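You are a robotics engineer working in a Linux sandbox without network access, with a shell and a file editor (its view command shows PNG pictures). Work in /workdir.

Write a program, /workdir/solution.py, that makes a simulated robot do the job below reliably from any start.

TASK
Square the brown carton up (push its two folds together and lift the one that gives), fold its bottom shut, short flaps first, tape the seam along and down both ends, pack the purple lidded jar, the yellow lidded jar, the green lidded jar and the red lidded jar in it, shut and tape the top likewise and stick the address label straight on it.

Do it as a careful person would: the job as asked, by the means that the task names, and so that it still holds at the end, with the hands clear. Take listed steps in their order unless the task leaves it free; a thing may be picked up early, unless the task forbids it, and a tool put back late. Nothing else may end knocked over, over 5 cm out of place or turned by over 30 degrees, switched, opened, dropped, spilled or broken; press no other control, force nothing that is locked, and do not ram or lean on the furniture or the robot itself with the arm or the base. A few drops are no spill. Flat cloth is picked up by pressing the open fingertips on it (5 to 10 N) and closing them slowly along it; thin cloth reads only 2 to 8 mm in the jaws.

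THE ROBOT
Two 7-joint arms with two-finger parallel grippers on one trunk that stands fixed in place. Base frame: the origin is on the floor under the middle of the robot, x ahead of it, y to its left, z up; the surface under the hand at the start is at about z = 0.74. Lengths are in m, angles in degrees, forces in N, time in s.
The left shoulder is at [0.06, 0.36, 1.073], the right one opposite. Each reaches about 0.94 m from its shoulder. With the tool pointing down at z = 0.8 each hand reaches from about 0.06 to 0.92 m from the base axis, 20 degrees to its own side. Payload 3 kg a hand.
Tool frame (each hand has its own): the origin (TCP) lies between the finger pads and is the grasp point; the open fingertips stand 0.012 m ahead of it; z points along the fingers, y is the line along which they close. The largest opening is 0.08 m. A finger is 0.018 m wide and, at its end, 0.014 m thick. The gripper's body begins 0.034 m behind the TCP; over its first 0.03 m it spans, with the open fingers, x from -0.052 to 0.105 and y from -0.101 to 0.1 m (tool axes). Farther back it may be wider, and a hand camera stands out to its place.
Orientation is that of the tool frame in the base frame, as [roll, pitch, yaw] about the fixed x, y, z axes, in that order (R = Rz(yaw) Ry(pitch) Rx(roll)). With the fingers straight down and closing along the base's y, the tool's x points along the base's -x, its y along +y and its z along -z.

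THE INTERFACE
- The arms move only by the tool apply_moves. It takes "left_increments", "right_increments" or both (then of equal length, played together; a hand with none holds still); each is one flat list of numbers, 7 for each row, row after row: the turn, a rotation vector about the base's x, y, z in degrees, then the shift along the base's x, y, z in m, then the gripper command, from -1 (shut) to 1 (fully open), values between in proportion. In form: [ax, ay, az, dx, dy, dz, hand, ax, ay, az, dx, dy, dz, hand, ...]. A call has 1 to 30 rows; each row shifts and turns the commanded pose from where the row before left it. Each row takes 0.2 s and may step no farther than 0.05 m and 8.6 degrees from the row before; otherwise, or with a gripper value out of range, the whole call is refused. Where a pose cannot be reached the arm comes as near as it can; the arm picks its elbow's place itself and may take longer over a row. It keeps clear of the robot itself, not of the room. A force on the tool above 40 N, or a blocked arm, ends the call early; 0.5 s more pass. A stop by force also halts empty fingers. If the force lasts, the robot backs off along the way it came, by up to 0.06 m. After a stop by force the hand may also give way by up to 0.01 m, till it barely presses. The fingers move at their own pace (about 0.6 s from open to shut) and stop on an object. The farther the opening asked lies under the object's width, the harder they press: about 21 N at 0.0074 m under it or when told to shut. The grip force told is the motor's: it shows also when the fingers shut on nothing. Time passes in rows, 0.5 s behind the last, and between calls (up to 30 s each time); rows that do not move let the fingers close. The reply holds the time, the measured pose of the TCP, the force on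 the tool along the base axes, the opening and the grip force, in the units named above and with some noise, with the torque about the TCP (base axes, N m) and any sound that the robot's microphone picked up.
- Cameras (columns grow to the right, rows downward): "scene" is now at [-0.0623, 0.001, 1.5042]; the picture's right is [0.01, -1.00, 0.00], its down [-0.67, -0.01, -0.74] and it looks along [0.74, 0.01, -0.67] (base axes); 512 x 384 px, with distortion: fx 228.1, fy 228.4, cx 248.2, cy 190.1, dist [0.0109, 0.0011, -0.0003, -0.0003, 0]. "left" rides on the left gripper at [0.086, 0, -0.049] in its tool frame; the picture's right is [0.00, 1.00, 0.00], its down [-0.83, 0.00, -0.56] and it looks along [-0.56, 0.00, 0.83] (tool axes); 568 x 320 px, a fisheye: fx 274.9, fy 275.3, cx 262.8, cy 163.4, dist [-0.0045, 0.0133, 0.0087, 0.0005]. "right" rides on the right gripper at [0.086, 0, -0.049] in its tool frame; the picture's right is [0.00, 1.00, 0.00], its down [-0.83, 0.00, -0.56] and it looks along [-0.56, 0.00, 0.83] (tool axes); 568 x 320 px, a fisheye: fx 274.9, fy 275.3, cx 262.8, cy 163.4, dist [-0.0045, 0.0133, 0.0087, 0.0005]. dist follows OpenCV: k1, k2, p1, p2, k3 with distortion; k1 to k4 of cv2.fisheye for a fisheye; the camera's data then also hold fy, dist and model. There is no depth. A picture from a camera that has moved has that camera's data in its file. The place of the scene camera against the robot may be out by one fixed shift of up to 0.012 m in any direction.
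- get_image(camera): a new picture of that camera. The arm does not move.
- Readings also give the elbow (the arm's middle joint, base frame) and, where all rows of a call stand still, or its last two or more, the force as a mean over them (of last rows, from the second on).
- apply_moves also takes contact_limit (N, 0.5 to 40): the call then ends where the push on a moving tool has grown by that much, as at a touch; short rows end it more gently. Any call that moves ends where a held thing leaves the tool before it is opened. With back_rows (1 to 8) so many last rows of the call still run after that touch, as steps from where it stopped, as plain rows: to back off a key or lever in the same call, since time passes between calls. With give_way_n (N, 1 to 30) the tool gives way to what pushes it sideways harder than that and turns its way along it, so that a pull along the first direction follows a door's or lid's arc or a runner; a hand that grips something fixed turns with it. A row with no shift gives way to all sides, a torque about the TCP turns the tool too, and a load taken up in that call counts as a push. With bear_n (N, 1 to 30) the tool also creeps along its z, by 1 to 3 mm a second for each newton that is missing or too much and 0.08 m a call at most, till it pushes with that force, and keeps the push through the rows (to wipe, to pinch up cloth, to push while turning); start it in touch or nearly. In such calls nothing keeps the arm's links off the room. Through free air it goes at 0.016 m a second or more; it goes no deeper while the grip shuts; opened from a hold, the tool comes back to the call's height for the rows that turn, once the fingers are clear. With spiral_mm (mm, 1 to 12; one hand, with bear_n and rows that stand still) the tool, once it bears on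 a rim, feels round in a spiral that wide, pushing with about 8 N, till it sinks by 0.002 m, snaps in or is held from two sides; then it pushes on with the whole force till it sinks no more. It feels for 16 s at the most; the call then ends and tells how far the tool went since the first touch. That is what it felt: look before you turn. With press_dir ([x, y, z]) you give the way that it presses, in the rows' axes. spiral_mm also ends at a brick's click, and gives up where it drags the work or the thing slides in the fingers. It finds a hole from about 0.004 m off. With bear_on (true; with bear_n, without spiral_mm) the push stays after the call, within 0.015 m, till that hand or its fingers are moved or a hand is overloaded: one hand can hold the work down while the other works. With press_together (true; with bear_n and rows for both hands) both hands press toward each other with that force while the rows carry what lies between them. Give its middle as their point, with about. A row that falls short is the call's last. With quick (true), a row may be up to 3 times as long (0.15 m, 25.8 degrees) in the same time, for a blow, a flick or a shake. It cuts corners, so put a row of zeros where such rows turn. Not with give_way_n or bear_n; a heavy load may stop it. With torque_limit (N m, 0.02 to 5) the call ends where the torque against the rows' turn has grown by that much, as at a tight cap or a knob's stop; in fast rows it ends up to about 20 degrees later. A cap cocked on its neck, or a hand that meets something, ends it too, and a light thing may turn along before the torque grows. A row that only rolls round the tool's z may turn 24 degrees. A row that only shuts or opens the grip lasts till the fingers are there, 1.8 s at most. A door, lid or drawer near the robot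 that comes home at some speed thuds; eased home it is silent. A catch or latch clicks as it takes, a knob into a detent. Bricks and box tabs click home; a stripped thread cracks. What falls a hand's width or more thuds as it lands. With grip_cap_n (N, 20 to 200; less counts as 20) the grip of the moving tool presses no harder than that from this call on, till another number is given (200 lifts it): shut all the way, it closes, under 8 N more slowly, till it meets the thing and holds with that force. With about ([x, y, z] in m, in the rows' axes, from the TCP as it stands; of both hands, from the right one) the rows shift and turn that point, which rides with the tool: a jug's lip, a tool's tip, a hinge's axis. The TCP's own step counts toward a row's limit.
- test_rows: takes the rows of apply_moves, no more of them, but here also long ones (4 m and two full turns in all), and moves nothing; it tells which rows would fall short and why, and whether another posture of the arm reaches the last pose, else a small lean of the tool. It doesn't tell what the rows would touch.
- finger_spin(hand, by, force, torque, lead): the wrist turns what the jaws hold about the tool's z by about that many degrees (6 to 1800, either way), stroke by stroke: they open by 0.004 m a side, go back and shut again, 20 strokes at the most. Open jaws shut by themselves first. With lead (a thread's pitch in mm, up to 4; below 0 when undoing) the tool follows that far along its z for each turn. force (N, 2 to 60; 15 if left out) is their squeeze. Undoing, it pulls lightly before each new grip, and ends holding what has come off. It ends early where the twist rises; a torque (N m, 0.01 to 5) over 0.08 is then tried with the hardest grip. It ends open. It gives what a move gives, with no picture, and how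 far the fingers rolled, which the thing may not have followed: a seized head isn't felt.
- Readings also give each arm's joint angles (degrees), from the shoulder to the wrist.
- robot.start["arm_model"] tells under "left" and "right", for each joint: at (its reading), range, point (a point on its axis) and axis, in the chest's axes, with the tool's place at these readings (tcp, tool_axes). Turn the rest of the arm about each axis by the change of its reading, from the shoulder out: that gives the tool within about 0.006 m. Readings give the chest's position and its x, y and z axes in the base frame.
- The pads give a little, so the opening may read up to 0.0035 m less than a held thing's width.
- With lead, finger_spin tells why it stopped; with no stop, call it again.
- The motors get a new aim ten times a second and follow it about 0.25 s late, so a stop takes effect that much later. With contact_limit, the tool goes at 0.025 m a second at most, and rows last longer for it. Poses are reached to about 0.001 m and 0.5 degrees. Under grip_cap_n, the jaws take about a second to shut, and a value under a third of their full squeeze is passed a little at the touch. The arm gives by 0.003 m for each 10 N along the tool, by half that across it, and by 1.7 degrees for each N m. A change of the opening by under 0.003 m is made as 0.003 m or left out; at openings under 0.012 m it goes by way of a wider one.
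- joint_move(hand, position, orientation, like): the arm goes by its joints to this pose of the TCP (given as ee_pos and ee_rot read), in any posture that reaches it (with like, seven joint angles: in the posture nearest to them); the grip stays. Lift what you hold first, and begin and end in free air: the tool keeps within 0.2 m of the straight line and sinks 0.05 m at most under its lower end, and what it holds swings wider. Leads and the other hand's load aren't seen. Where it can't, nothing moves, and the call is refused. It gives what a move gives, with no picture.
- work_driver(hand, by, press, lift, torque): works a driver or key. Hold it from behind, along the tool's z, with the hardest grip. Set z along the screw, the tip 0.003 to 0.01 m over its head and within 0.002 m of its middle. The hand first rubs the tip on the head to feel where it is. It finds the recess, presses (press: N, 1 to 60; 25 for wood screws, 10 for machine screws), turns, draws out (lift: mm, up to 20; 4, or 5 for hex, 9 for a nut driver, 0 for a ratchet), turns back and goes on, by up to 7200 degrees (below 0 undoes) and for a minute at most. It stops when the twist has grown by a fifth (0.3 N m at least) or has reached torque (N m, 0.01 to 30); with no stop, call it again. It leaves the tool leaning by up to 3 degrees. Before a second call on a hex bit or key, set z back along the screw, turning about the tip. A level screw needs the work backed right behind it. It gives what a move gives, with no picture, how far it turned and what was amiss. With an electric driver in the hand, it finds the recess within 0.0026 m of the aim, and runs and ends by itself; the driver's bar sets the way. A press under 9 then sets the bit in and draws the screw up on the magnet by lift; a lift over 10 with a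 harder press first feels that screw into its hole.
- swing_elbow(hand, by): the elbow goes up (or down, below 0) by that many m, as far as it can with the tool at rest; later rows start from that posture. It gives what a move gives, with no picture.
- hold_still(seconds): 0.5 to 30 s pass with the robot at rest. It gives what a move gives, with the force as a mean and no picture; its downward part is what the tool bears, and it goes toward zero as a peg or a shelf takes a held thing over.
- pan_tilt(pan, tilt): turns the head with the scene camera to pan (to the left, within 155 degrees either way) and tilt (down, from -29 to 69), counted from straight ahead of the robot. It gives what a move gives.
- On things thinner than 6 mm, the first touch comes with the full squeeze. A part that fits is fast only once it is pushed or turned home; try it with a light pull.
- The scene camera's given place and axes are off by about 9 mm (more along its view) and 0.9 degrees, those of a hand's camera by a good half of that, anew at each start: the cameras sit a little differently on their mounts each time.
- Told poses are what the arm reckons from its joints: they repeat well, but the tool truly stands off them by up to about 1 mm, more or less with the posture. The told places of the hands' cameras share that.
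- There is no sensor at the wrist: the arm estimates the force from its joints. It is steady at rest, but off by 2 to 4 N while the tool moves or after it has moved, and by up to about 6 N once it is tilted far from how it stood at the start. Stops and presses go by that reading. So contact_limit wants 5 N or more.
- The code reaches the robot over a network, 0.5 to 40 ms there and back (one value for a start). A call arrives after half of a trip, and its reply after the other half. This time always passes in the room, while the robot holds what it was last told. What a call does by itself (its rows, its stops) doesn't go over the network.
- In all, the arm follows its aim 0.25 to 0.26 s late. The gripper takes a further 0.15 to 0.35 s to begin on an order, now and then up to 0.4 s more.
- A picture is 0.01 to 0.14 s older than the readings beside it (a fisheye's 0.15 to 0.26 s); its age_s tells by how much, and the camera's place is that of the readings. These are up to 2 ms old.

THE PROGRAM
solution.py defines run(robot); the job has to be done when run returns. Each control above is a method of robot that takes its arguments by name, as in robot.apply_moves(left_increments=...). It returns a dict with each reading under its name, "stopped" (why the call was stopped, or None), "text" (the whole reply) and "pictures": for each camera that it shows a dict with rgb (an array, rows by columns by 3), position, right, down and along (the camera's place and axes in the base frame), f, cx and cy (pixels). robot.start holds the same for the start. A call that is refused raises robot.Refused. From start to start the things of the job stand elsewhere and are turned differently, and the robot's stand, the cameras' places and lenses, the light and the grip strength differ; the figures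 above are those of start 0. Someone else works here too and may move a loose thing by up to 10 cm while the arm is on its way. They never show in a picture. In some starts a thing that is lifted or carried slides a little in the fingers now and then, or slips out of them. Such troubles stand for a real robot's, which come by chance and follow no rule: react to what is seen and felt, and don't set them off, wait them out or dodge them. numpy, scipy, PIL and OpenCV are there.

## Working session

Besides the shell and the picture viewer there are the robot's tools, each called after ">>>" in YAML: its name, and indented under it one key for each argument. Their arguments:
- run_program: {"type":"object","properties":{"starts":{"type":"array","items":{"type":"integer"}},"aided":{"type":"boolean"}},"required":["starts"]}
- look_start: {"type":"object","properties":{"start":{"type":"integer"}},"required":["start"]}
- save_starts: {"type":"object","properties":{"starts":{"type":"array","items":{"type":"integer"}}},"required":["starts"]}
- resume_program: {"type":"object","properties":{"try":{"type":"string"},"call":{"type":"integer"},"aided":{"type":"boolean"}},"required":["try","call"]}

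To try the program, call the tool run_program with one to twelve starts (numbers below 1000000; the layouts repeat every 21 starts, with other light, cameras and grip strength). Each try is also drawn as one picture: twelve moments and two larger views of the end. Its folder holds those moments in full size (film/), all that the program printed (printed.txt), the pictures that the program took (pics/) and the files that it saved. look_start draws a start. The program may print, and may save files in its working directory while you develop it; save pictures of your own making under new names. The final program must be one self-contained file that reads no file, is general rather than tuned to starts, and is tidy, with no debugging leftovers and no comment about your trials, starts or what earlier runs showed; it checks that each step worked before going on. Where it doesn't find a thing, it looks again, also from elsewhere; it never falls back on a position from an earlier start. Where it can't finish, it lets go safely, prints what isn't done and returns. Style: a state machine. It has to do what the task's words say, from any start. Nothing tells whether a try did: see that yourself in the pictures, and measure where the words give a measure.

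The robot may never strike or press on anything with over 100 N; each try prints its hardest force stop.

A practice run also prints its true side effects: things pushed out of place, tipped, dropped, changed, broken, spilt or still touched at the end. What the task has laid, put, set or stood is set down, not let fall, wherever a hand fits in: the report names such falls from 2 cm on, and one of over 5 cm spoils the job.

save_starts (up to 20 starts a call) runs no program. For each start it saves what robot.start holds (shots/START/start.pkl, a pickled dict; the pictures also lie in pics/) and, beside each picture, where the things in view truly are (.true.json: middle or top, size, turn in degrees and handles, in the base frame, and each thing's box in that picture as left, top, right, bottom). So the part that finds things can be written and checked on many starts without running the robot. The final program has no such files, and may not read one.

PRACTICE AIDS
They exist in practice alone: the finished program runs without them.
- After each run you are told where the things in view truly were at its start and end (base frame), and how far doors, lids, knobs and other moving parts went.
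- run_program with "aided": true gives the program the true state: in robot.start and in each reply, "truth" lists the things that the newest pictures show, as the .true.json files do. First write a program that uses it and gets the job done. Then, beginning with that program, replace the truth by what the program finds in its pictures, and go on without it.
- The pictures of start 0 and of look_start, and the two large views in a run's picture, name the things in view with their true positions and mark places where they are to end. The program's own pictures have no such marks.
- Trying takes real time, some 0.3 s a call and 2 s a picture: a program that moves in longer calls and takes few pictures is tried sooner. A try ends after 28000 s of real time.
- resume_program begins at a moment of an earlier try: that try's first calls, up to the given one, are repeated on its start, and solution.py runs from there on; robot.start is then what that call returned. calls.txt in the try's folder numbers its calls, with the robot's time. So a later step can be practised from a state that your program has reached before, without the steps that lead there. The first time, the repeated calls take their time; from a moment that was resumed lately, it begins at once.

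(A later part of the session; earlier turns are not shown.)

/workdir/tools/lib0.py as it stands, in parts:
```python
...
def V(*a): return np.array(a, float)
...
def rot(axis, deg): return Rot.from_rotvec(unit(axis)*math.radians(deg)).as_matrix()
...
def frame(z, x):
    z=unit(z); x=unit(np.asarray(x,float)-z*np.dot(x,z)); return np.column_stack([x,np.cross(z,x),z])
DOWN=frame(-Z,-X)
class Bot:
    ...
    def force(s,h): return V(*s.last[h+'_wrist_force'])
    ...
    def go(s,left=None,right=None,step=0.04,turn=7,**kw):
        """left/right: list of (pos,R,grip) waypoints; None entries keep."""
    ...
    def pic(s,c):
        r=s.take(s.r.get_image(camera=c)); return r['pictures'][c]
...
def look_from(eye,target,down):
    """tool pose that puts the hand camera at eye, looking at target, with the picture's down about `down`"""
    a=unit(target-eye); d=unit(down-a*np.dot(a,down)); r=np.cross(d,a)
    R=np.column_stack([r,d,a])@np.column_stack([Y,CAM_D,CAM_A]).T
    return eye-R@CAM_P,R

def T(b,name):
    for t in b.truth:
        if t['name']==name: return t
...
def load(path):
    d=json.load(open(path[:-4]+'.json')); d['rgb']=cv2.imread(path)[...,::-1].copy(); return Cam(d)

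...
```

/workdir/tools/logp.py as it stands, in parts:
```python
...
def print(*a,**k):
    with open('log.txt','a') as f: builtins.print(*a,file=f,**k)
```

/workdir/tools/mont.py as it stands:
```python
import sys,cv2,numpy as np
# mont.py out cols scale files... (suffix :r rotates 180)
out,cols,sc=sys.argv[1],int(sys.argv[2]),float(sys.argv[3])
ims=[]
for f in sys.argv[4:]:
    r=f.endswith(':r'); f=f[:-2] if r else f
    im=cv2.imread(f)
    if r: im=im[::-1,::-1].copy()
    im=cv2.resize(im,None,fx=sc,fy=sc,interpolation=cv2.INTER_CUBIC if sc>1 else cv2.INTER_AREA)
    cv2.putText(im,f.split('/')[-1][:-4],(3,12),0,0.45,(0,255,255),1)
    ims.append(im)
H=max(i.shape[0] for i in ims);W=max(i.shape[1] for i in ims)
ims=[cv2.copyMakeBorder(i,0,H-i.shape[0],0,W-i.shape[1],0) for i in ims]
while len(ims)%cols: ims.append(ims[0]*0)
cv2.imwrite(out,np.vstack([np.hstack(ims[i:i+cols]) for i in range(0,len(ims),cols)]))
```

```bash
cd /workdir && cat tools/kin.py tools/mk.sh tools/log.sh tools/last.sh tools/logp.py; cat exp/e4.py; cat exp/e5.py
```

```text
import pickle,numpy as np,math,sys
sys.path.insert(0,'/workdir/tools')
from lib0 import *
AM=pickle.load(open('/workdir/shots/0/start.pkl','rb'))['arm_model']
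CH=V(0,0,1.073)
def rod(a,t):
    K=np.array([[0,-a[2],a[1]],[a[2],0,-a[0]],[-a[1],a[0],0]]); return np.eye(3)+math.sin(t)*K+(1-math.cos(t))*K@K
M={h:dict(at=V(*m['at']),lo=V(*[r[0] for r in m['range']]),hi=V(*[r[1] for r in m['range']]),P=np.array(m['point']),A=np.array([unit(a) for a in m['axis']]),tcp=V(*m['tcp']),R=np.array(m['tool_axes']).T) for h,m in AM.items()}
def fk(h,q):
    m=M[h]; R=np.eye(3); t=np.zeros(3); P=[];A=[]
    for i in range(7):
        P.append(R@m['P'][i]+t+CH); A.append(R@m['A'][i])
        Ri=rod(m['A'][i],math.radians(q[i]-m['at'][i]))
        t=t+R@(m['P'][i]-Ri@m['P'][i]); R=R@Ri
    return R@m['tcp']+t+CH,R@m['R'],np.array(P),np.array(A)
def ik(h,p,R,q0,it=80,center=0.05):
    m=M[h]; q=np.array(q0,float); mid=(m['lo']+m['hi'])/2; rg=(m['hi']-m['lo'])/2
    for k in range(it):
        pp,RR,P,A=fk(h,q)
        e=np.r_[p-pp,0.3*Rot.from_matrix(R@RR.T).as_rotvec()]
        J=np.vstack([np.cross(A,pp-P).T,0.3*A.T])
        Jp=J.T@np.linalg.inv(J@J.T+1e-4*np.eye(6))
        u=(q-mid)/rg
        dq=Jp@e
        if k<it-10: dq+=(np.eye(7)-Jp@J)@(-center*4*u**5)
        dq*=min(1,0.3/max(1e-9,np.abs(dq).max()))
        q=np.clip(q+np.degrees(dq),m['lo'],m['hi'])
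    pp,RR,P,A=fk(h,q)
    return q,np.linalg.norm(p-pp)+0.3*Rot.from_matrix(R@RR.T).magnitude()
def margin(h,q): return np.minimum(q-M[h]['lo'],M[h]['hi']-q)
HOME={'left':V(-1.1,-6.3,-0.1,122.6,0,63.7,-1.3),'right':V(8.8,1.4,4.7,113.6,0,65,13.4)}
def best(h,p,R,n=12,seed=0):
    rng=np.random.default_rng(seed); out=[]
    for i in range(n):
        q0=HOME[h]+(rng.normal(0,1,7)*[40,25,40,30,70,40,80] if i else 0)
        q,e=ik(h,p,R,np.clip(q0,M[h]['lo'],M[h]['hi']))
        if e<2e-3: out.append((margin(h,q).min(),q))
    return sorted(out,key=lambda a:-a[0])
if __name__=='__main__':
    np.set_printoptions(precision=3,suppress=True)
    print(fk('right',[29.0, 71.0, -0.1, 27.2, -17.8, 55.2, 35.8])[0],[0.8565, 0.0381, 0.9836])
    print(fk('right',[0,0,0,0,0,0,0])[:3])
    print(fk('left',[0,0,0,90,0,90,0])[:3])
#!/bin/bash
# mk.sh exp.py : builds solution.py from the lib and an experiment
cat tools/lib0.py tools/logp.py "$@" > solution.py
#!/bin/bash
R=$(ls -d /workdir/runs/* | tail -1); echo $R $(date +%T); cat $(find $R -name log.txt) | cut -c1-${1:-260}
#!/bin/bash
# last.sh cols scale [skip] : montage of the last run's pictures
R=$(ls -d /workdir/runs/* | tail -1); echo $R
python3 /workdir/tools/mont.py /workdir/tmp/a.png $1 $2 $(ls $R/pics/*.png | tail -n +${3:-4} | sed -E 's/(left|right).png$/\1.png:r/')
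import builtins
def print(*a,**k):
    with open('log.txt','a') as f: builtins.print(*a,file=f,**k)
def run(robot):
    b=Bot(robot); b.grip={'left':-1,'right':-1}
    x=0.621; yl=0.104
    def rpos(th,sq):
        a=math.radians(th); return V(x,yl-0.19-0.14*math.cos(a)-0.014+sq,0.7525+0.14*(math.sin(a)-0.035))
    b.cmd['left']=(V(x,0.1183-0.0154,0.7515),DOWN); b.cmd['right']=(V(x,-0.2312+0.0107,0.7875),DOWN)
    def lpose(t,sq):
        R=rot(X,-t)@DOWN
        return V(x,yl+0.028-sq,0.7405)-R@V(0,0.014,0.012),R
    for th,t,sq in ((20,0,0.008),(25,8,0.006),(30,12,0.005),(36,16,0.005),(42,19,0.005),(48,21,0.005)):
        b.go(left=lpose(t,sq),right=(rpos(th,sq),DOWN),step=0.005,turn=2); ff(b,th); tr(b,'right')
    tr(b,'scene')
    for th in (44,40,35,30,25,20):
        b.go(right=(rpos(th,0.0),DOWN),step=0.005,turn=2); ff(b,th); tr(b,'right')
    b.go(left=(b.cmd['left'][0]+V(0,0.02,0.003),),right=(b.cmd['right'][0]+V(0,-0.03,0),)); ff(b); tr(b,'right')
    b.take(robot.hold_still(seconds=5)); tr(b,'right','scene')
def fq(b,tag=''):
    l=b.last; print(f"   {tag} r {l['right_ee_pos']} {l['right_ee_rot']} F{l['right_wrist_force']} T{l['right_wrist_torque']} g{l['right_finger_gap']} {[x for x in l['text'].split(chr(10)) if 'ound' in x or 'hear' in x]}")
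def run(robot):
    b=Bot(robot)
    b.go(right=(V(0.6,-0.42,1.0),DOWN),left=(V(0.5,0.45,1.05),DOWN))
    b.pic('right'); g=T(b,'red tape gun')
    G=rot(Z,g['yaw']); p=V(*g['centre'])+G@V(-0.048,-0.017,-0.003); R=G@DOWN
    b.go(right=[(p+V(0,0,0.08),R,0.2)]); b.go(right=(p,R),step=0.015)
    b.go(right=[(None,None,-1)]*4); fq(b,'grasp')
    b.go(right=(p+V(0,0,0.25),R),step=0.02); b.pic('right'); print(T(b,'red tape gun')); fq(b,'up')
    ROL=V(-0.189,-0.033,0)
    def gp(roller,a):
        R=frame(Y,Z*math.cos(math.radians(a))+X*math.sin(math.radians(a))); return roller-R@ROL,R
    y=0.18
    b.go(right=(V(0.6,-0.2,1.1),gp(Z,-30)[1]))
    b.go(right=gp(V(0.69,y,0.80),-30),left=look_from(V(0.60,y+0.2,0.83),V(0.66,y,0.78),Z)); 
    def see(tag):
        b.pic('left'); print(tag,[t for t in b.truth if 'tape' in t['name']])
    see('air'); fq(b)
    b.go(right=gp(V(0.69,y,0.762),-30),step=0.01); fq(b)
    f0=b.force('right')[2]
    for z in np.arange(0.758,0.73,-0.003):
        b.go(right=gp(V(0.69,y,z),-30),step=0.002); fq(b,z)
        if b.force('right')[2]-f0>4: break
    see('pressed')
    for x in (0.68,0.665,0.64,0.61):
        b.go(right=gp(V(x,y,z),-30),step=0.005); fq(b,x)
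    see('dragged')
    for a in (0,20,35):
        b.go(right=[gp(V(x,y,z),aa) for aa in np.linspace(a-(30 if a==0 else 15),a,6)],step=0.02); fq(b,a); see(a)
    for dz,a in ((0.01,35),(0.02,45),(0.03,55),(0.05,60)):
        b.go(right=gp(V(x-dz/2,y,z+dz),a),step=0.01); fq(b,dz); see(dz)
    b.pic('scene')
```

View /workdir/start0/pics/000_scene.png

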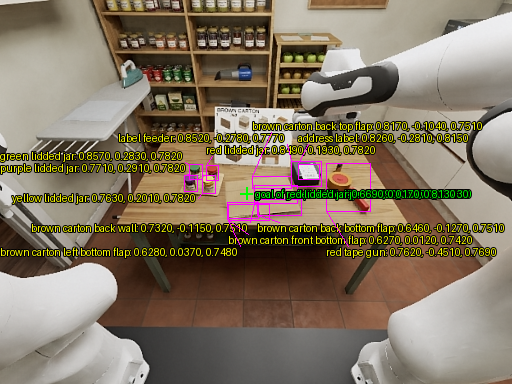

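```bash
cd /workdir && python3 -c "
import json
for t in json.load(open('shots/19/pics/000_scene.true.json')): print(t)
"; ls runs/011_start19 runs/011_start19/pics; cat runs/011_start19/log.txt | cut -c1-250; ls pics tmp
```

```text
time_s
things
runs/011_start19:
calls.txt
film
film.png
log.txt
pics
printed.txt
solution.py

runs/011_start19/pics:
000_left.json
000_left.png
000_right.json
000_right.png
000_scene.json
000_scene.png
002_right.json
002_right.png
008_right.json
008_right.png
012_left.json
012_left.png
019_left.json
019_left.png
025_left.json
025_left.png
028_left.json
028_left.png
030_left.json
030_left.png
032_left.json
032_left.png
034_left.json
034_left.png
037_left.json
037_left.png
039_left.json
039_left.png
041_left.json
041_left.png
042_scene.json
042_scene.png
   grasp r [0.7004, -0.4503, 0.7665] [-180.0, 0.0, -169.8] F[-1.8, 0.8, -1.3] T[0.02, -0.33, -0.08] g0.0221 []
{'name': 'red tape gun', 'centre': [0.744, -0.425, 1.018], 'size': [0.307, 0.125, 0.058], 'yaw': 10.0, 'tilt': 1, 'foot_top_z': [0.987, 1.048], 'handles': [[0.655, -0.458, 1.019]]}
   up r [0.6999, -0.4502, 1.0158] [-180.0, -0.6, -169.8] F[-0.4, 0.1, -5.6] T[-0.04, 0.27, -0.11] g0.0221 []
air [{'name': 'red tape gun', 'centre': [0.663, 0.178, 0.949], 'size': [0.307, 0.125, 0.058], 'yaw': 0.0, 'tilt': 90, 'foot_top_z': [0.784, 1.113], 'handles': [[0.601, 0.177, 1.021]]}]
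    r [0.624, 0.1791, 0.9806] [89.9, -59.9, -179.9] F[-2.0, -2.7, -10.2] T[0.79, 0.14, -0.09] g0.0221 []
    r [0.6237, 0.1803, 0.9426] [89.9, -59.9, -179.9] F[-1.7, -3.5, -9.3] T[0.82, 0.28, -0.09] g0.0221 []
   0.758 r [0.6239, 0.1802, 0.9389] [89.9, -59.9, -179.9] F[-2.2, -3.0, -8.9] T[0.76, 0.29, -0.01] g0.0221 []
   0.755 r [0.6239, 0.1804, 0.9358] [89.9, -59.9, -179.9] F[-2.3, -3.1, -9.6] T[0.86, 0.37, 0.06] g0.0221 []
   0.752 r [0.6237, 0.1803, 0.9329] [89.9, -59.9, -179.9] F[-3.5, -3.3, -9.4] T[0.85, 0.36, -0.14] g0.0221 []
   0.749 r [0.6239, 0.1806, 0.9312] [90.0, -59.5, -179.9] F[-4.4, -2.8, -5.3] T[0.84, 0.1, -0.18] g0.0221 []
pressed [{'name': 'red tape gun', 'centre': [0.663, 0.179, 0.899], 'size': [0.307, 0.125, 0.058], 'yaw': 0.0, 'tilt': 90, 'foot_top_z': [0.736, 1.063], 'handles': [[0.601, 0.179, 0.971]]}]
   0.68 r [0.6133, 0.1804, 0.931] [90.1, -59.3, 179.9] F[-0.9, -2.9, -5.0] T[1.0, -0.14, -0.18] g0.0219 []
   0.665 r [0.5985, 0.1797, 0.9313] [90.2, -59.4, 179.8] F[-0.9, -2.1, -4.8] T[1.04, 0.0, -0.16] g0.0221 []
   0.64 r [0.5742, 0.1801, 0.9308] [90.2, -59.2, 179.8] F[-0.7, -2.3, -3.5] T[1.07, -0.32, -0.03] g0.0221 []
   0.61 r [0.5432, 0.1801, 0.9315] [90.2, -59.4, 179.8] F[-1.0, -1.8, -4.3] T[0.84, -0.22, -0.15] g0.0221 []
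dragged [{'name': 'red tape gun', 'centre': [0.583, 0.178, 0.899], 'size': [0.307, 0.125, 0.058], 'yaw': 0.0, 'tilt': 90, 'foot_top_z': [0.736, 1.063], 'handles': [[0.52, 0.178, 0.971]]}]
   0 r [0.6423, 0.18, 0.9404] [-105.8, -89.5, 16.0] F[-2.7, -4.1, -0.6] T[0.67, 0.6, -0.06] g0.0221 []
0 [{'name': 'red tape gun', 'centre': [0.659, 0.178, 0.893], 'size': [0.307, 0.125, 0.058], 'yaw': -178.0, 'tilt': 90, 'foot_top_z': [0.739, 1.047], 'handles': [[0.643, 0.178, 0.987]]}]
   20 r [0.7044, 0.18, 0.9168] [-90.5, -69.5, 0.6] F[-3.5, -4.0, -5.5] T[0.81, 0.61, -0.19] g0.0221 []
20 [{'name': 'red tape gun', 'centre': [0.704, 0.178, 0.867], 'size': [0.307, 0.125, 0.058], 'yaw': -180.0, 'tilt': 90, 'foot_top_z': [0.701, 1.032], 'handles': [[0.721, 0.178, 0.96]]}]
   35 r [0.7449, 0.1799, 0.8863] [-90.0, -54.6, 0.2] F[-4.5, -3.1, -5.8] T[0.66, 0.36, -0.21] g0.0221 []
35 [{'name': 'red tape gun', 'centre': [0.731, 0.178, 0.838], 'size': [0.307, 0.125, 0.058], 'yaw': -180.0, 'tilt': 90, 'foot_top_z': [0.677, 0.999], 'handles': [[0.772, 0.178, 0.924]]}]
   0.01 r [0.7396, 0.1797, 0.8955] [-90.1, -55.2, 0.3] F[-2.0, -2.2, -9.5] T[0.91, -0.08, -0.27] g0.0221 []
0.01 [{'name': 'red tape gun', 'centre': [0.727, 0.178, 0.847], 'size': [0.307, 0.125, 0.058], 'yaw': -180.0, 'tilt': 90, 'foot_top_z': [0.685, 1.009], 'handles': [[0.766, 0.178, 0.934]]}]
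   0.02 r [0.756, 0.1801, 0.8817] [-90.0, -45.0, 0.1] F[-2.0, -4.0, -6.4] T[0.55, 0.14, 0.14] g0.0221 []
0.02 [{'name': 'red tape gun', 'centre': [0.735, 0.178, 0.836], 'size': [0.307, 0.125, 0.058], 'yaw': -180.0, 'tilt': 90, 'foot_top_z': [0.684, 0.989], 'handles': [[0.789, 0.178, 0.915]]}]
off right 0.0237 ['right hand out of reach, approached as far as the arm can: row 1 (row 1: the arm is stretched; short by 0.006 m and 2.0 degrees)']
   0.03 r [0.7577, 0.1794, 0.8813] [-90.1, -44.2, 0.0] F[1.3, -4.6, -2.8] T[0.63, -0.16, 0.14] g0.0221 []
0.03 [{'name': 'red tape gun', 'centre': [0.736, 0.177, 0.836], 'size': [0.307, 0.125, 0.058], 'yaw': 180.0, 'tilt': 90, 'foot_top_z': [0.684, 0.988], 'handles': [[0.791, 0.177, 0.914]]}]
off right 0.0153 ['right hand out of reach, approached as far as the arm can: row 1 (row 1: the arm is stretched; short by 0.004 m and 2.0 degrees)']
   0.05 r [0.7562, 0.1801, 0.8773] [-90.0, -41.3, 0.1] F[-0.2, -3.1, -3.6] T[0.91, -0.12, -0.04] g0.0221 []
0.05 [{'name': 'red tape gun', 'centre': [0.732, 0.178, 0.833], 'size': [0.307, 0.125, 0.058], 'yaw': -180.0, 'tilt': 90, 'foot_top_z': [0.685, 0.982], 'handles': [[0.791, 0.178, 0.908]]}]
pics:

tmp:
a.png
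k.py
m0.png
m1.png
r.py
```

```bash
cd /workdir && python3 -c "
import json
for t in json.load(open('shots/19/pics/000_scene.true.json'))['things']: print(t)
"; tools/last.sh 3 1 4
```

```text
{'name': 'brown carton', 'centre': [0.75, 0.02, 0.742], 'size': [0.19, 0.101, 0.004], 'yaw': -90.0, 'tilt': 0, 'foot_top_z': [0.74, 0.743]}
{'name': 'purple lidded jar', 'centre': [0.762, 0.29, 0.782], 'size': [0.052, 0.052, 0.064], 'yaw': -98.0, 'tilt': 0, 'foot_top_z': [0.75, 0.814], 'box': [174, 219, 188, 238]}
{'name': 'brown carton inside', 'top': [0.705, 0.02, 0.813], 'size': [0.178, 0.128], 'yaw': -90.0}
{'name': 'yellow lidded jar', 'centre': [0.762, 0.2, 0.782], 'size': [0.052, 0.052, 0.064], 'yaw': -80.0, 'tilt': 0, 'foot_top_z': [0.75, 0.814], 'box': [196, 219, 209, 238]}
{'name': 'green lidded jar', 'centre': [0.848, 0.29, 0.782], 'size': [0.052, 0.052, 0.064], 'yaw': -85.0, 'tilt': 0, 'foot_top_z': [0.75, 0.814], 'box': [179, 206, 193, 225]}
{'name': 'red lidded jar', 'centre': [0.848, 0.2, 0.782], 'size': [0.052, 0.052, 0.064], 'yaw': -102.0, 'tilt': 0, 'foot_top_z': [0.75, 0.814], 'box': [199, 206, 211, 224]}
{'name': 'address label', 'centre': [0.859, -0.31, 0.815], 'size': [0.076, 0.114, 0.0], 'yaw': -90.0, 'tilt': 0, 'foot_top_z': [0.814, 0.816], 'box': [308, 200, 331, 216]}
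{'name': 'brown carton back bottom flap', 'centre': [0.664, -0.12, 0.751], 'handles': [[0.636, -0.151, 0.751]], 'moves': 'turns', 'axis': [0.0, -1.0, 0.0], 'pivot': [0.699, -0.12, 0.751], 'now': 0.0, 'shut_open': [90.0, 0.0], 'box': [256, 244, 305, 258]}
{'name': 'brown carton back wall', 'centre': [0.75, -0.12, 0.751], 'moves': 'turns', 'axis': [-1.0, 0.0, 0.0], 'pivot': [0.75, -0.215, 0.749], 'now': 178.0, 'shut_open': [90.0, 0.0], 'box': [256, 227, 302, 245]}
{'name': 'brown carton front bottom flap', 'centre': [0.664, 0.02, 0.742], 'handles': [[0.636, 0.051, 0.742]], 'moves': 'turns', 'axis': [0.0, 1.0, 0.0], 'pivot': [0.699, 0.02, 0.742], 'now': 0.0, 'shut_open': [90.0, 0.0], 'box': [221, 246, 269, 260]}
{'name': 'brown carton left bottom flap', 'centre': [0.668, 0.045, 0.748], 'handles': [[0.64, 0.023, 0.749]], 'moves': 'turns', 'axis': [0.0, -1.0, 0.03], 'pivot': [0.703, 0.045, 0.748], 'now': 0.0, 'shut_open': [90.0, 0.0], 'box': [221, 243, 256, 258]}
{'name': 'parcel board', 'centre': [0.805, 0.245, 0.745], 'size': [0.19, 0.17, 0.01], 'yaw': -90.0, 'tilt': 0, 'foot_top_z': [0.74, 0.75], 'box': [169, 215, 218, 243]}
/workdir/runs/011_start19
```

View /workdir/tmp/a.png

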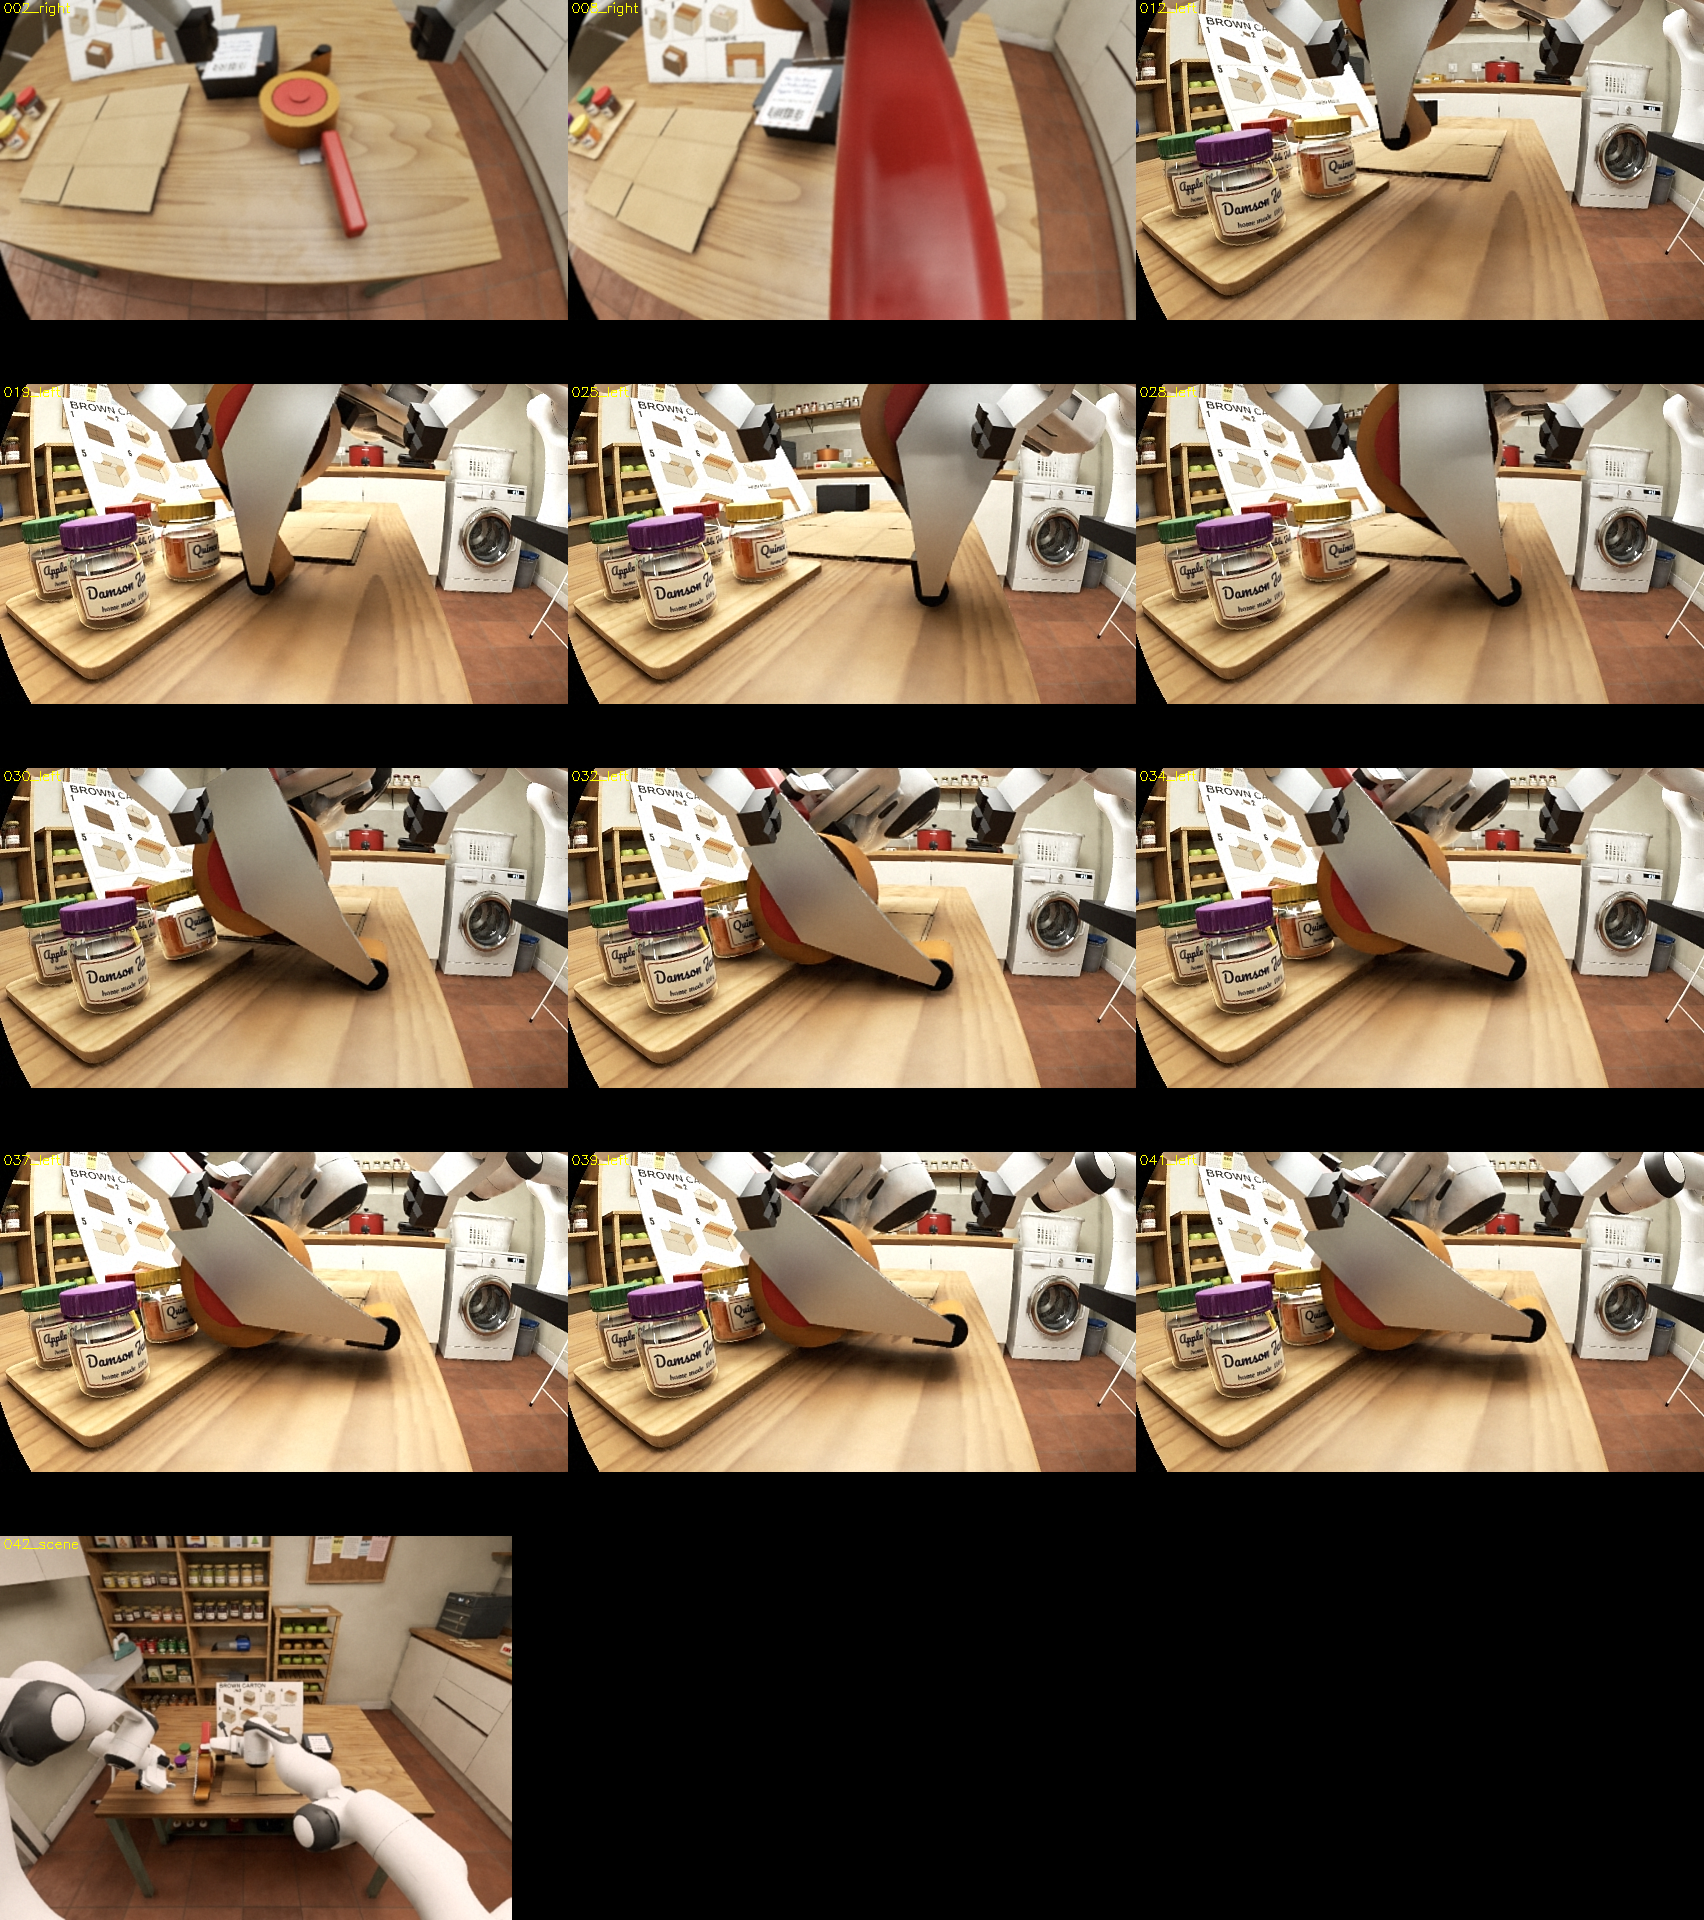

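```bash
cd /workdir && cat > exp/e6.py <<'EOF'
def fq(b,tag=''):
    l=b.last; print(f"   {tag} r {l['right_ee_pos']} {l['right_ee_rot']} F{l['right_wrist_force']} g{l['right_finger_gap']} {[x for x in l['text'].split(chr(10)) if 'ound' in x or 'hear' in x]}")
def run(robot):
    b=Bot(robot)
    b.go(right=(V(0.6,-0.42,1.0),DOWN),left=(V(0.5,0.45,1.05),DOWN))
    b.pic('right'); g=T(b,'red tape gun')
    G=rot(Z,g['yaw']); p=V(*g['centre'])+G@V(-0.048,-0.017,-0.003); R=G@DOWN
    b.go(right=[(p+V(0,0,0.08),R,0.2)]); b.go(right=(p,R),step=0.015)
    b.go(right=[(None,None,-1)]*4); fq(b,'grasp')
    b.go(right=(p+V(0,0,0.25),R),step=0.02)
    ROL=V(-0.189,-0.033,0)
    def gp(roller,a):
        R=frame(Y,Z*math.cos(math.radians(a))+X*math.sin(math.radians(a))); return roller-R@ROL,R
    y=-0.06; x=0.785
    b.go(right=(V(0.6,-0.2,1.1),gp(Z,-10)[1]))
    b.go(right=gp(V(x,y,0.80),-10),left=look_from(V(0.66,y+0.17,0.86),V(0.74,y,0.76),Z)); 
    def see(tag):
        b.pic('left'); print(tag,[t for t in b.truth if 'tape' in t['name'] or t['name']=='brown carton'])
    see('air'); fq(b)
    b.go(right=gp(V(x,y,0.772),-10),step=0.01); fq(b)
    f0=b.force('right')[2]
    for z in np.arange(0.768,0.73,-0.003):
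        b.go(right=gp(V(x,y,z),-10),step=0.002); fq(b,z)
        if b.force('right')[2]-f0>7: break
    see('pressed')
    for x in (0.775,0.76,0.74,0.71,0.68):
        b.go(right=gp(V(x,y,z),-10),step=0.005); fq(b,x)
    see('dragged')
    for a in (10,25,36):
        b.go(right=[gp(V(x,y,z),aa) for aa in np.linspace(a-10,a,4)],step=0.02); fq(b,a); see(a)
    for dz,a in ((0.01,40),(0.02,47),(0.03,55),(0.05,60)):
        b.go(right=gp(V(x-dz/2,y,z+dz),a),step=0.01); fq(b,dz); see(dz)
    b.pic('scene')
EOF
tools/mk.sh exp/e6.py
```

```text
(no output)
```

>>> run_program:
  starts: [19]
  aided: true

```text
start 19: the program ran to its end; ended at 37 s after 36 calls; force stops 0; side effects: tape gun is still touched; picture: runs/012_start19/film.png
truly, at the start (base frame, m): brown carton middle [0.75, 0.02, 0.742], turned -90.0 degrees; purple lidded jar middle [0.762, 0.29, 0.782], turned -98.0 degrees; brown carton inside top [0.705, 0.02, 0.813], turned -90.0 degrees; yellow lidded jar middle [0.762, 0.2, 0.782], turned -80.0 degrees; green lidded jar middle [0.848, 0.29, 0.782], turned -85.0 degrees; red lidded jar middle [0.848, 0.2, 0.782], turned -102.0 degrees; address label middle [0.859, -0.31, 0.815], turned -90.0 degrees; brown carton back bottom flap middle [0.664, -0.12, 0.751], turned to 0.0 degrees (shut 90.0, open 0.0); brown carton back wall middle [0.75, -0.12, 0.751], turned to 178.0 degrees (shut 90.0, open 0.0); brown carton front bottom flap middle [0.664, 0.02, 0.742], turned to 0.0 degrees (shut 90.0, open 0.0); brown carton left bottom flap middle [0.668, 0.045, 0.748], turned to 0.0 degrees (shut 90.0, open 0.0); parcel board middle [0.805, 0.245, 0.745], turned -90.0 degrees
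truly, at the end (base frame, m): brown carton middle [0.75, 0.02, 0.742], turned -90.0 degrees; purple lidded jar middle [0.762, 0.29, 0.782], turned -98.0 degrees; brown carton inside top [0.705, 0.02, 0.814], turned -90.0 degrees; yellow lidded jar middle [0.762, 0.2, 0.782], turned -80.0 degrees; green lidded jar middle [0.848, 0.29, 0.782], turned -85.0 degrees; red lidded jar middle [0.848, 0.2, 0.782], turned -102.0 degrees; address label middle [0.859, -0.31, 0.815], turned -90.0 degrees; red tape gun middle [0.804, -0.062, 0.834], turned 179.0 degrees; brown carton left bottom flap middle [0.667, 0.045, 0.749], turned to 0.0 degrees (shut 90.0, open 0.0); brown carton front bottom flap middle [0.664, 0.02, 0.742], turned to 0.0 degrees (shut 90.0, open 0.0); brown carton left wall middle [0.75, 0.045, 0.749], turned to 2.0 degrees (shut 90.0, open 0.0); brown carton back top flap middle [0.836, -0.12, 0.75], turned to 0.0 degrees (shut 90.0, open 0.0); brown carton front top flap middle [0.836, 0.02, 0.742], turned to 0.0 degrees (shut 90.0, open 0.0); brown carton back wall middle [0.75, -0.12, 0.75], turned to 178.0 degrees (shut 90.0, open 0.0); brown carton left top flap middle [0.832, 0.045, 0.749], turned to 0.0 degrees (shut 90.0, open 0.0); brown carton back bottom flap middle [0.663, -0.12, 0.75], turned to 0.5 degrees (shut 90.0, open 0.0)
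truly, parts that move: brown carton back bottom flap turns from 90 (shut) to 0 (open) degrees: 0 at the start, 0 to 0.6 on the way, 0.5 at the end; brown carton back wall turns from 90 (shut) to 0 (open) degrees: 178 at the start, 178 to 178 on the way, 178 at the end; brown carton front bottom flap turns from 90 (shut) to 0 (open) degrees: 0 at the start, 0 to 0 on the way, 0 at the end; brown carton left bottom flap turns from 90 (shut) to 0 (open) degrees: 0 at the start, 0 to 0 on the way, 0 at the end; brown carton right bottom flap turns from 90 (shut) to 0 (open) degrees: -0 at the start, -0.1 to -0 on the way, -0.1 at the end; brown carton right wall turns from 90 (shut) to 0 (open) degrees: 2 at the start, 2 to 2 on the way, 2 at the end; brown carton right top flap turns from 90 (shut) to 0 (open) degrees: -0 at the start, -0 to -0 on the way, -0 at the end; brown carton back top flap turns from 90 (shut) to 0 (open) degrees: 0 at the start, 0 to 0 on the way, 0 at the end
```

```bash
cd /workdir && tools/log.sh 500; tools/last.sh 3 1 5
```

```text
/workdir/runs/012_start19 21:04:40
   grasp r [0.7001, -0.45, 0.7661] [180.0, 0.1, -169.9] F[-1.4, 0.5, -1.6] g0.0221 []
air [{'name': 'brown carton', 'centre': [0.75, 0.02, 0.742], 'size': [0.19, 0.101, 0.004], 'yaw': -90.0, 'tilt': 0, 'foot_top_z': [0.74, 0.743]}, {'name': 'red tape gun', 'centre': [0.809, -0.061, 0.949], 'size': [0.307, 0.125, 0.058], 'yaw': 3.0, 'tilt': 91, 'foot_top_z': [0.786, 1.111], 'handles': [[0.776, -0.062, 1.038]]}]
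    r [0.7837, -0.0592, 0.9924] [88.3, -79.9, -178.3] F[-3.1, -2.9, -8.5] g0.0221 []
    r [0.7839, -0.0595, 0.964] [88.3, -80.0, -178.3] F[-0.9, -3.4, -9.0] g0.0221 []
   0.768 r [0.7841, -0.0595, 0.9607] [88.6, -80.0, -178.6] F[-1.7, -3.4, -8.7] g0.0221 []
   0.765 r [0.7841, -0.0598, 0.9576] [88.6, -80.0, -178.6] F[-2.0, -3.2, -8.8] g0.0221 []
   0.762 r [0.7842, -0.0592, 0.9565] [89.0, -79.9, -178.9] F[-2.5, -3.0, -4.4] g0.0221 []
   0.759 r [0.7847, -0.0587, 0.9562] [89.9, -80.0, -179.8] F[-3.0, -3.4, 2.1] g0.0221 []
pressed [{'name': 'brown carton', 'centre': [0.75, 0.02, 0.742], 'size': [0.19, 0.101, 0.004], 'yaw': -90.0, 'tilt': 0, 'foot_top_z': [0.74, 0.744]}, {'name': 'red tape gun', 'centre': [0.81, -0.061, 0.912], 'size': [0.307, 0.125, 0.058], 'yaw': 2.0, 'tilt': 90, 'foot_top_z': [0.75, 1.075], 'handles': [[0.777, -0.061, 1.002]]}]
   0.775 r [0.7748, -0.059, 0.9562] [90.3, -79.4, 179.8] F[-1.7, -1.7, 0.9] g0.0221 []
   0.76 r [0.7593, -0.0582, 0.9561] [91.1, -79.3, 179.1] F[-0.4, -2.4, 1.1] g0.0221 []
   0.74 r [0.7398, -0.0581, 0.9562] [90.8, -79.2, 179.3] F[0.7, -2.1, 1.2] g0.0221 []
   0.71 r [0.7098, -0.0585, 0.9562] [91.0, -79.1, 179.1] F[-0.3, -2.9, 1.6] g0.0221 []
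   0.68 r [0.6798, -0.0582, 0.9563] [90.8, -79.2, 179.3] F[-0.2, -3.1, 2.6] g0.0221 []
dragged [{'name': 'brown carton', 'centre': [0.75, 0.02, 0.742], 'size': [0.19, 0.101, 0.004], 'yaw': -90.0, 'tilt': 0, 'foot_top_z': [0.74, 0.744]}, {'name': 'red tape gun', 'centre': [0.706, -0.061, 0.913], 'size': [0.307, 0.125, 0.058], 'yaw': 1.0, 'tilt': 90, 'foot_top_z': [0.75, 1.075], 'handles': [[0.671, -0.061, 1.001]]}]
   10 r [0.7445, -0.0589, 0.9434] [-90.8, -79.3, 0.9] F[-2.0, -2.3, -0.9] g0.0221 []
10 [{'name': 'brown carton', 'centre': [0.75, 0.02, 0.742], 'size': [0.19, 0.101, 0.004], 'yaw': -90.0, 'tilt': 0, 'foot_top_z': [0.74, 0.744]}, {'name': 'red tape gun', 'centre': [0.752, -0.061, 0.893], 'size': [0.307, 0.125, 0.058], 'yaw': -180.0, 'tilt': 90, 'foot_top_z': [0.731, 1.056], 'handles': [[0.753, -0.061, 0.988]]}]
   25 r [0.789, -0.0594, 0.9185] [-90.3, -64.2, 0.4] F[-1.3, -2.3, -2.9] g0.0221 []
25 [{'name': 'brown carton', 'centre': [0.75, 0.02, 0.742], 'size': [0.19, 0.101, 0.004], 'yaw': -90.0, 'tilt': 0, 'foot_top_z': [0.74, 0.744]}, {'name': 'red tape gun', 'centre': [0.783, -0.062, 0.868], 'size': [0.307, 0.125, 0.058], 'yaw': 180.0, 'tilt': 90, 'foot_top_z': [0.703, 1.033], 'handles': [[0.809, -0.062, 0.96]]}]
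   36 r [0.8171, -0.0589, 0.8938] [-90.2, -53.1, 0.1] F[-1.7, -3.5, -4.1] g0.0221 []
36 [{'name': 'brown carton', 'centre': [0.75, 0.02, 0.742], 'size': [0.19, 0.101, 0.004], 'yaw': -90.0, 'tilt': 0, 'foot_top_z': [0.74, 0.744]}, {'name': 'red tape gun', 'centre': [0.802, -0.062, 0.846], 'size': [0.307, 0.125, 0.058], 'yaw': 180.0, 'tilt': 90, 'foot_top_z': [0.686, 1.005], 'handles': [[0.845, -0.062, 0.93]]}]
   0.01 r [0.821, -0.0594, 0.893] [-89.9, -50.5, -0.1] F[-0.9, -1.8, -8.2] g0.0221 []
0.01 [{'name': 'brown carton', 'centre': [0.75, 0.02, 0.742], 'size': [0.19, 0.101, 0.004], 'yaw': -90.0, 'tilt': 0, 'foot_top_z': [0.74, 0.743]}, {'name': 'red tape gun', 'centre': [0.804, -0.062, 0.845], 'size': [0.307, 0.125, 0.058], 'yaw': 180.0, 'tilt': 90, 'foot_top_z': [0.687, 1.004], 'handles': [[0.85, -0.062, 0.928]]}]
   0.02 r [0.8299, -0.0588, 0.8846] [-89.8, -43.0, -0.3] F[-1.4, -3.1, -8.7] g0.0221 []
0.02 [{'name': 'brown carton', 'centre': [0.75, 0.02, 0.742], 'size': [0.19, 0.101, 0.004], 'yaw': -90.0, 'tilt': 0, 'foot_top_z': [0.74, 0.743]}, {'name': 'red tape gun', 'centre': [0.807, -0.061, 0.84], 'size': [0.307, 0.125, 0.058], 'yaw': 179.0, 'tilt': 90, 'foot_top_z': [0.689, 0.99], 'handles': [[0.863, -0.062, 0.916]]}]
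off right 0.0081 ['right hand out of reach, approached as far as the arm can: row 2 (row 2: joint 7 at its end (1 is at the shoulder); short by 0.005 m and 2.0 degrees)']
   0.03 r [0.8355, -0.0587, 0.8777] [-90.2, -36.7, 0.0] F[-1.1, -2.8, -3.0] g0.0221 []
0.03 [{'name': 'brown carton', 'centre': [0.75, 0.02, 0.742], 'size': [0.19, 0.101, 0.004], 'yaw': -90.0, 'tilt': 0, 'foot_top_z': [0.74, 0.744]}, {'name': 'red tape gun', 'centre': [0.808, -0.061, 0.836], 'size': [0.307, 0.125, 0.058], 'yaw': 180.0, 'tilt': 90, 'foot_top_z': [0.694, 0.978], 'handles': [[0.872, -0.061, 0.906]]}]
off right 0.0011 ['right hand out of reach, approached as far as the arm can: row 1 (row 1: joint 7 at its end (1 is at the shoulder); short by 0.002 m and 3.0 degrees)']
   0.05 r [0.8341, -0.0597, 0.8747] [-89.8, -33.4, -0.3] F[0.1, -1.2, -4.9] g0.0221 []
0.05 [{'name': 'brown carton', 'centre': [0.75, 0.02, 0.742], 'size': [0.19, 0.101, 0.004], 'yaw': -90.0, 'tilt': 0, 'foot_top_z': [0.74, 0.744]}, {'name': 'red tape gun', 'centre': [0.804, -0.062, 0.834], 'size': [0.307, 0.125, 0.058], 'yaw': 179.0, 'tilt': 90, 'foot_top_z': [0.698, 0.971], 'handles': [[0.872, -0.063, 0.9]]}]
/workdir/runs/012_start19
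```

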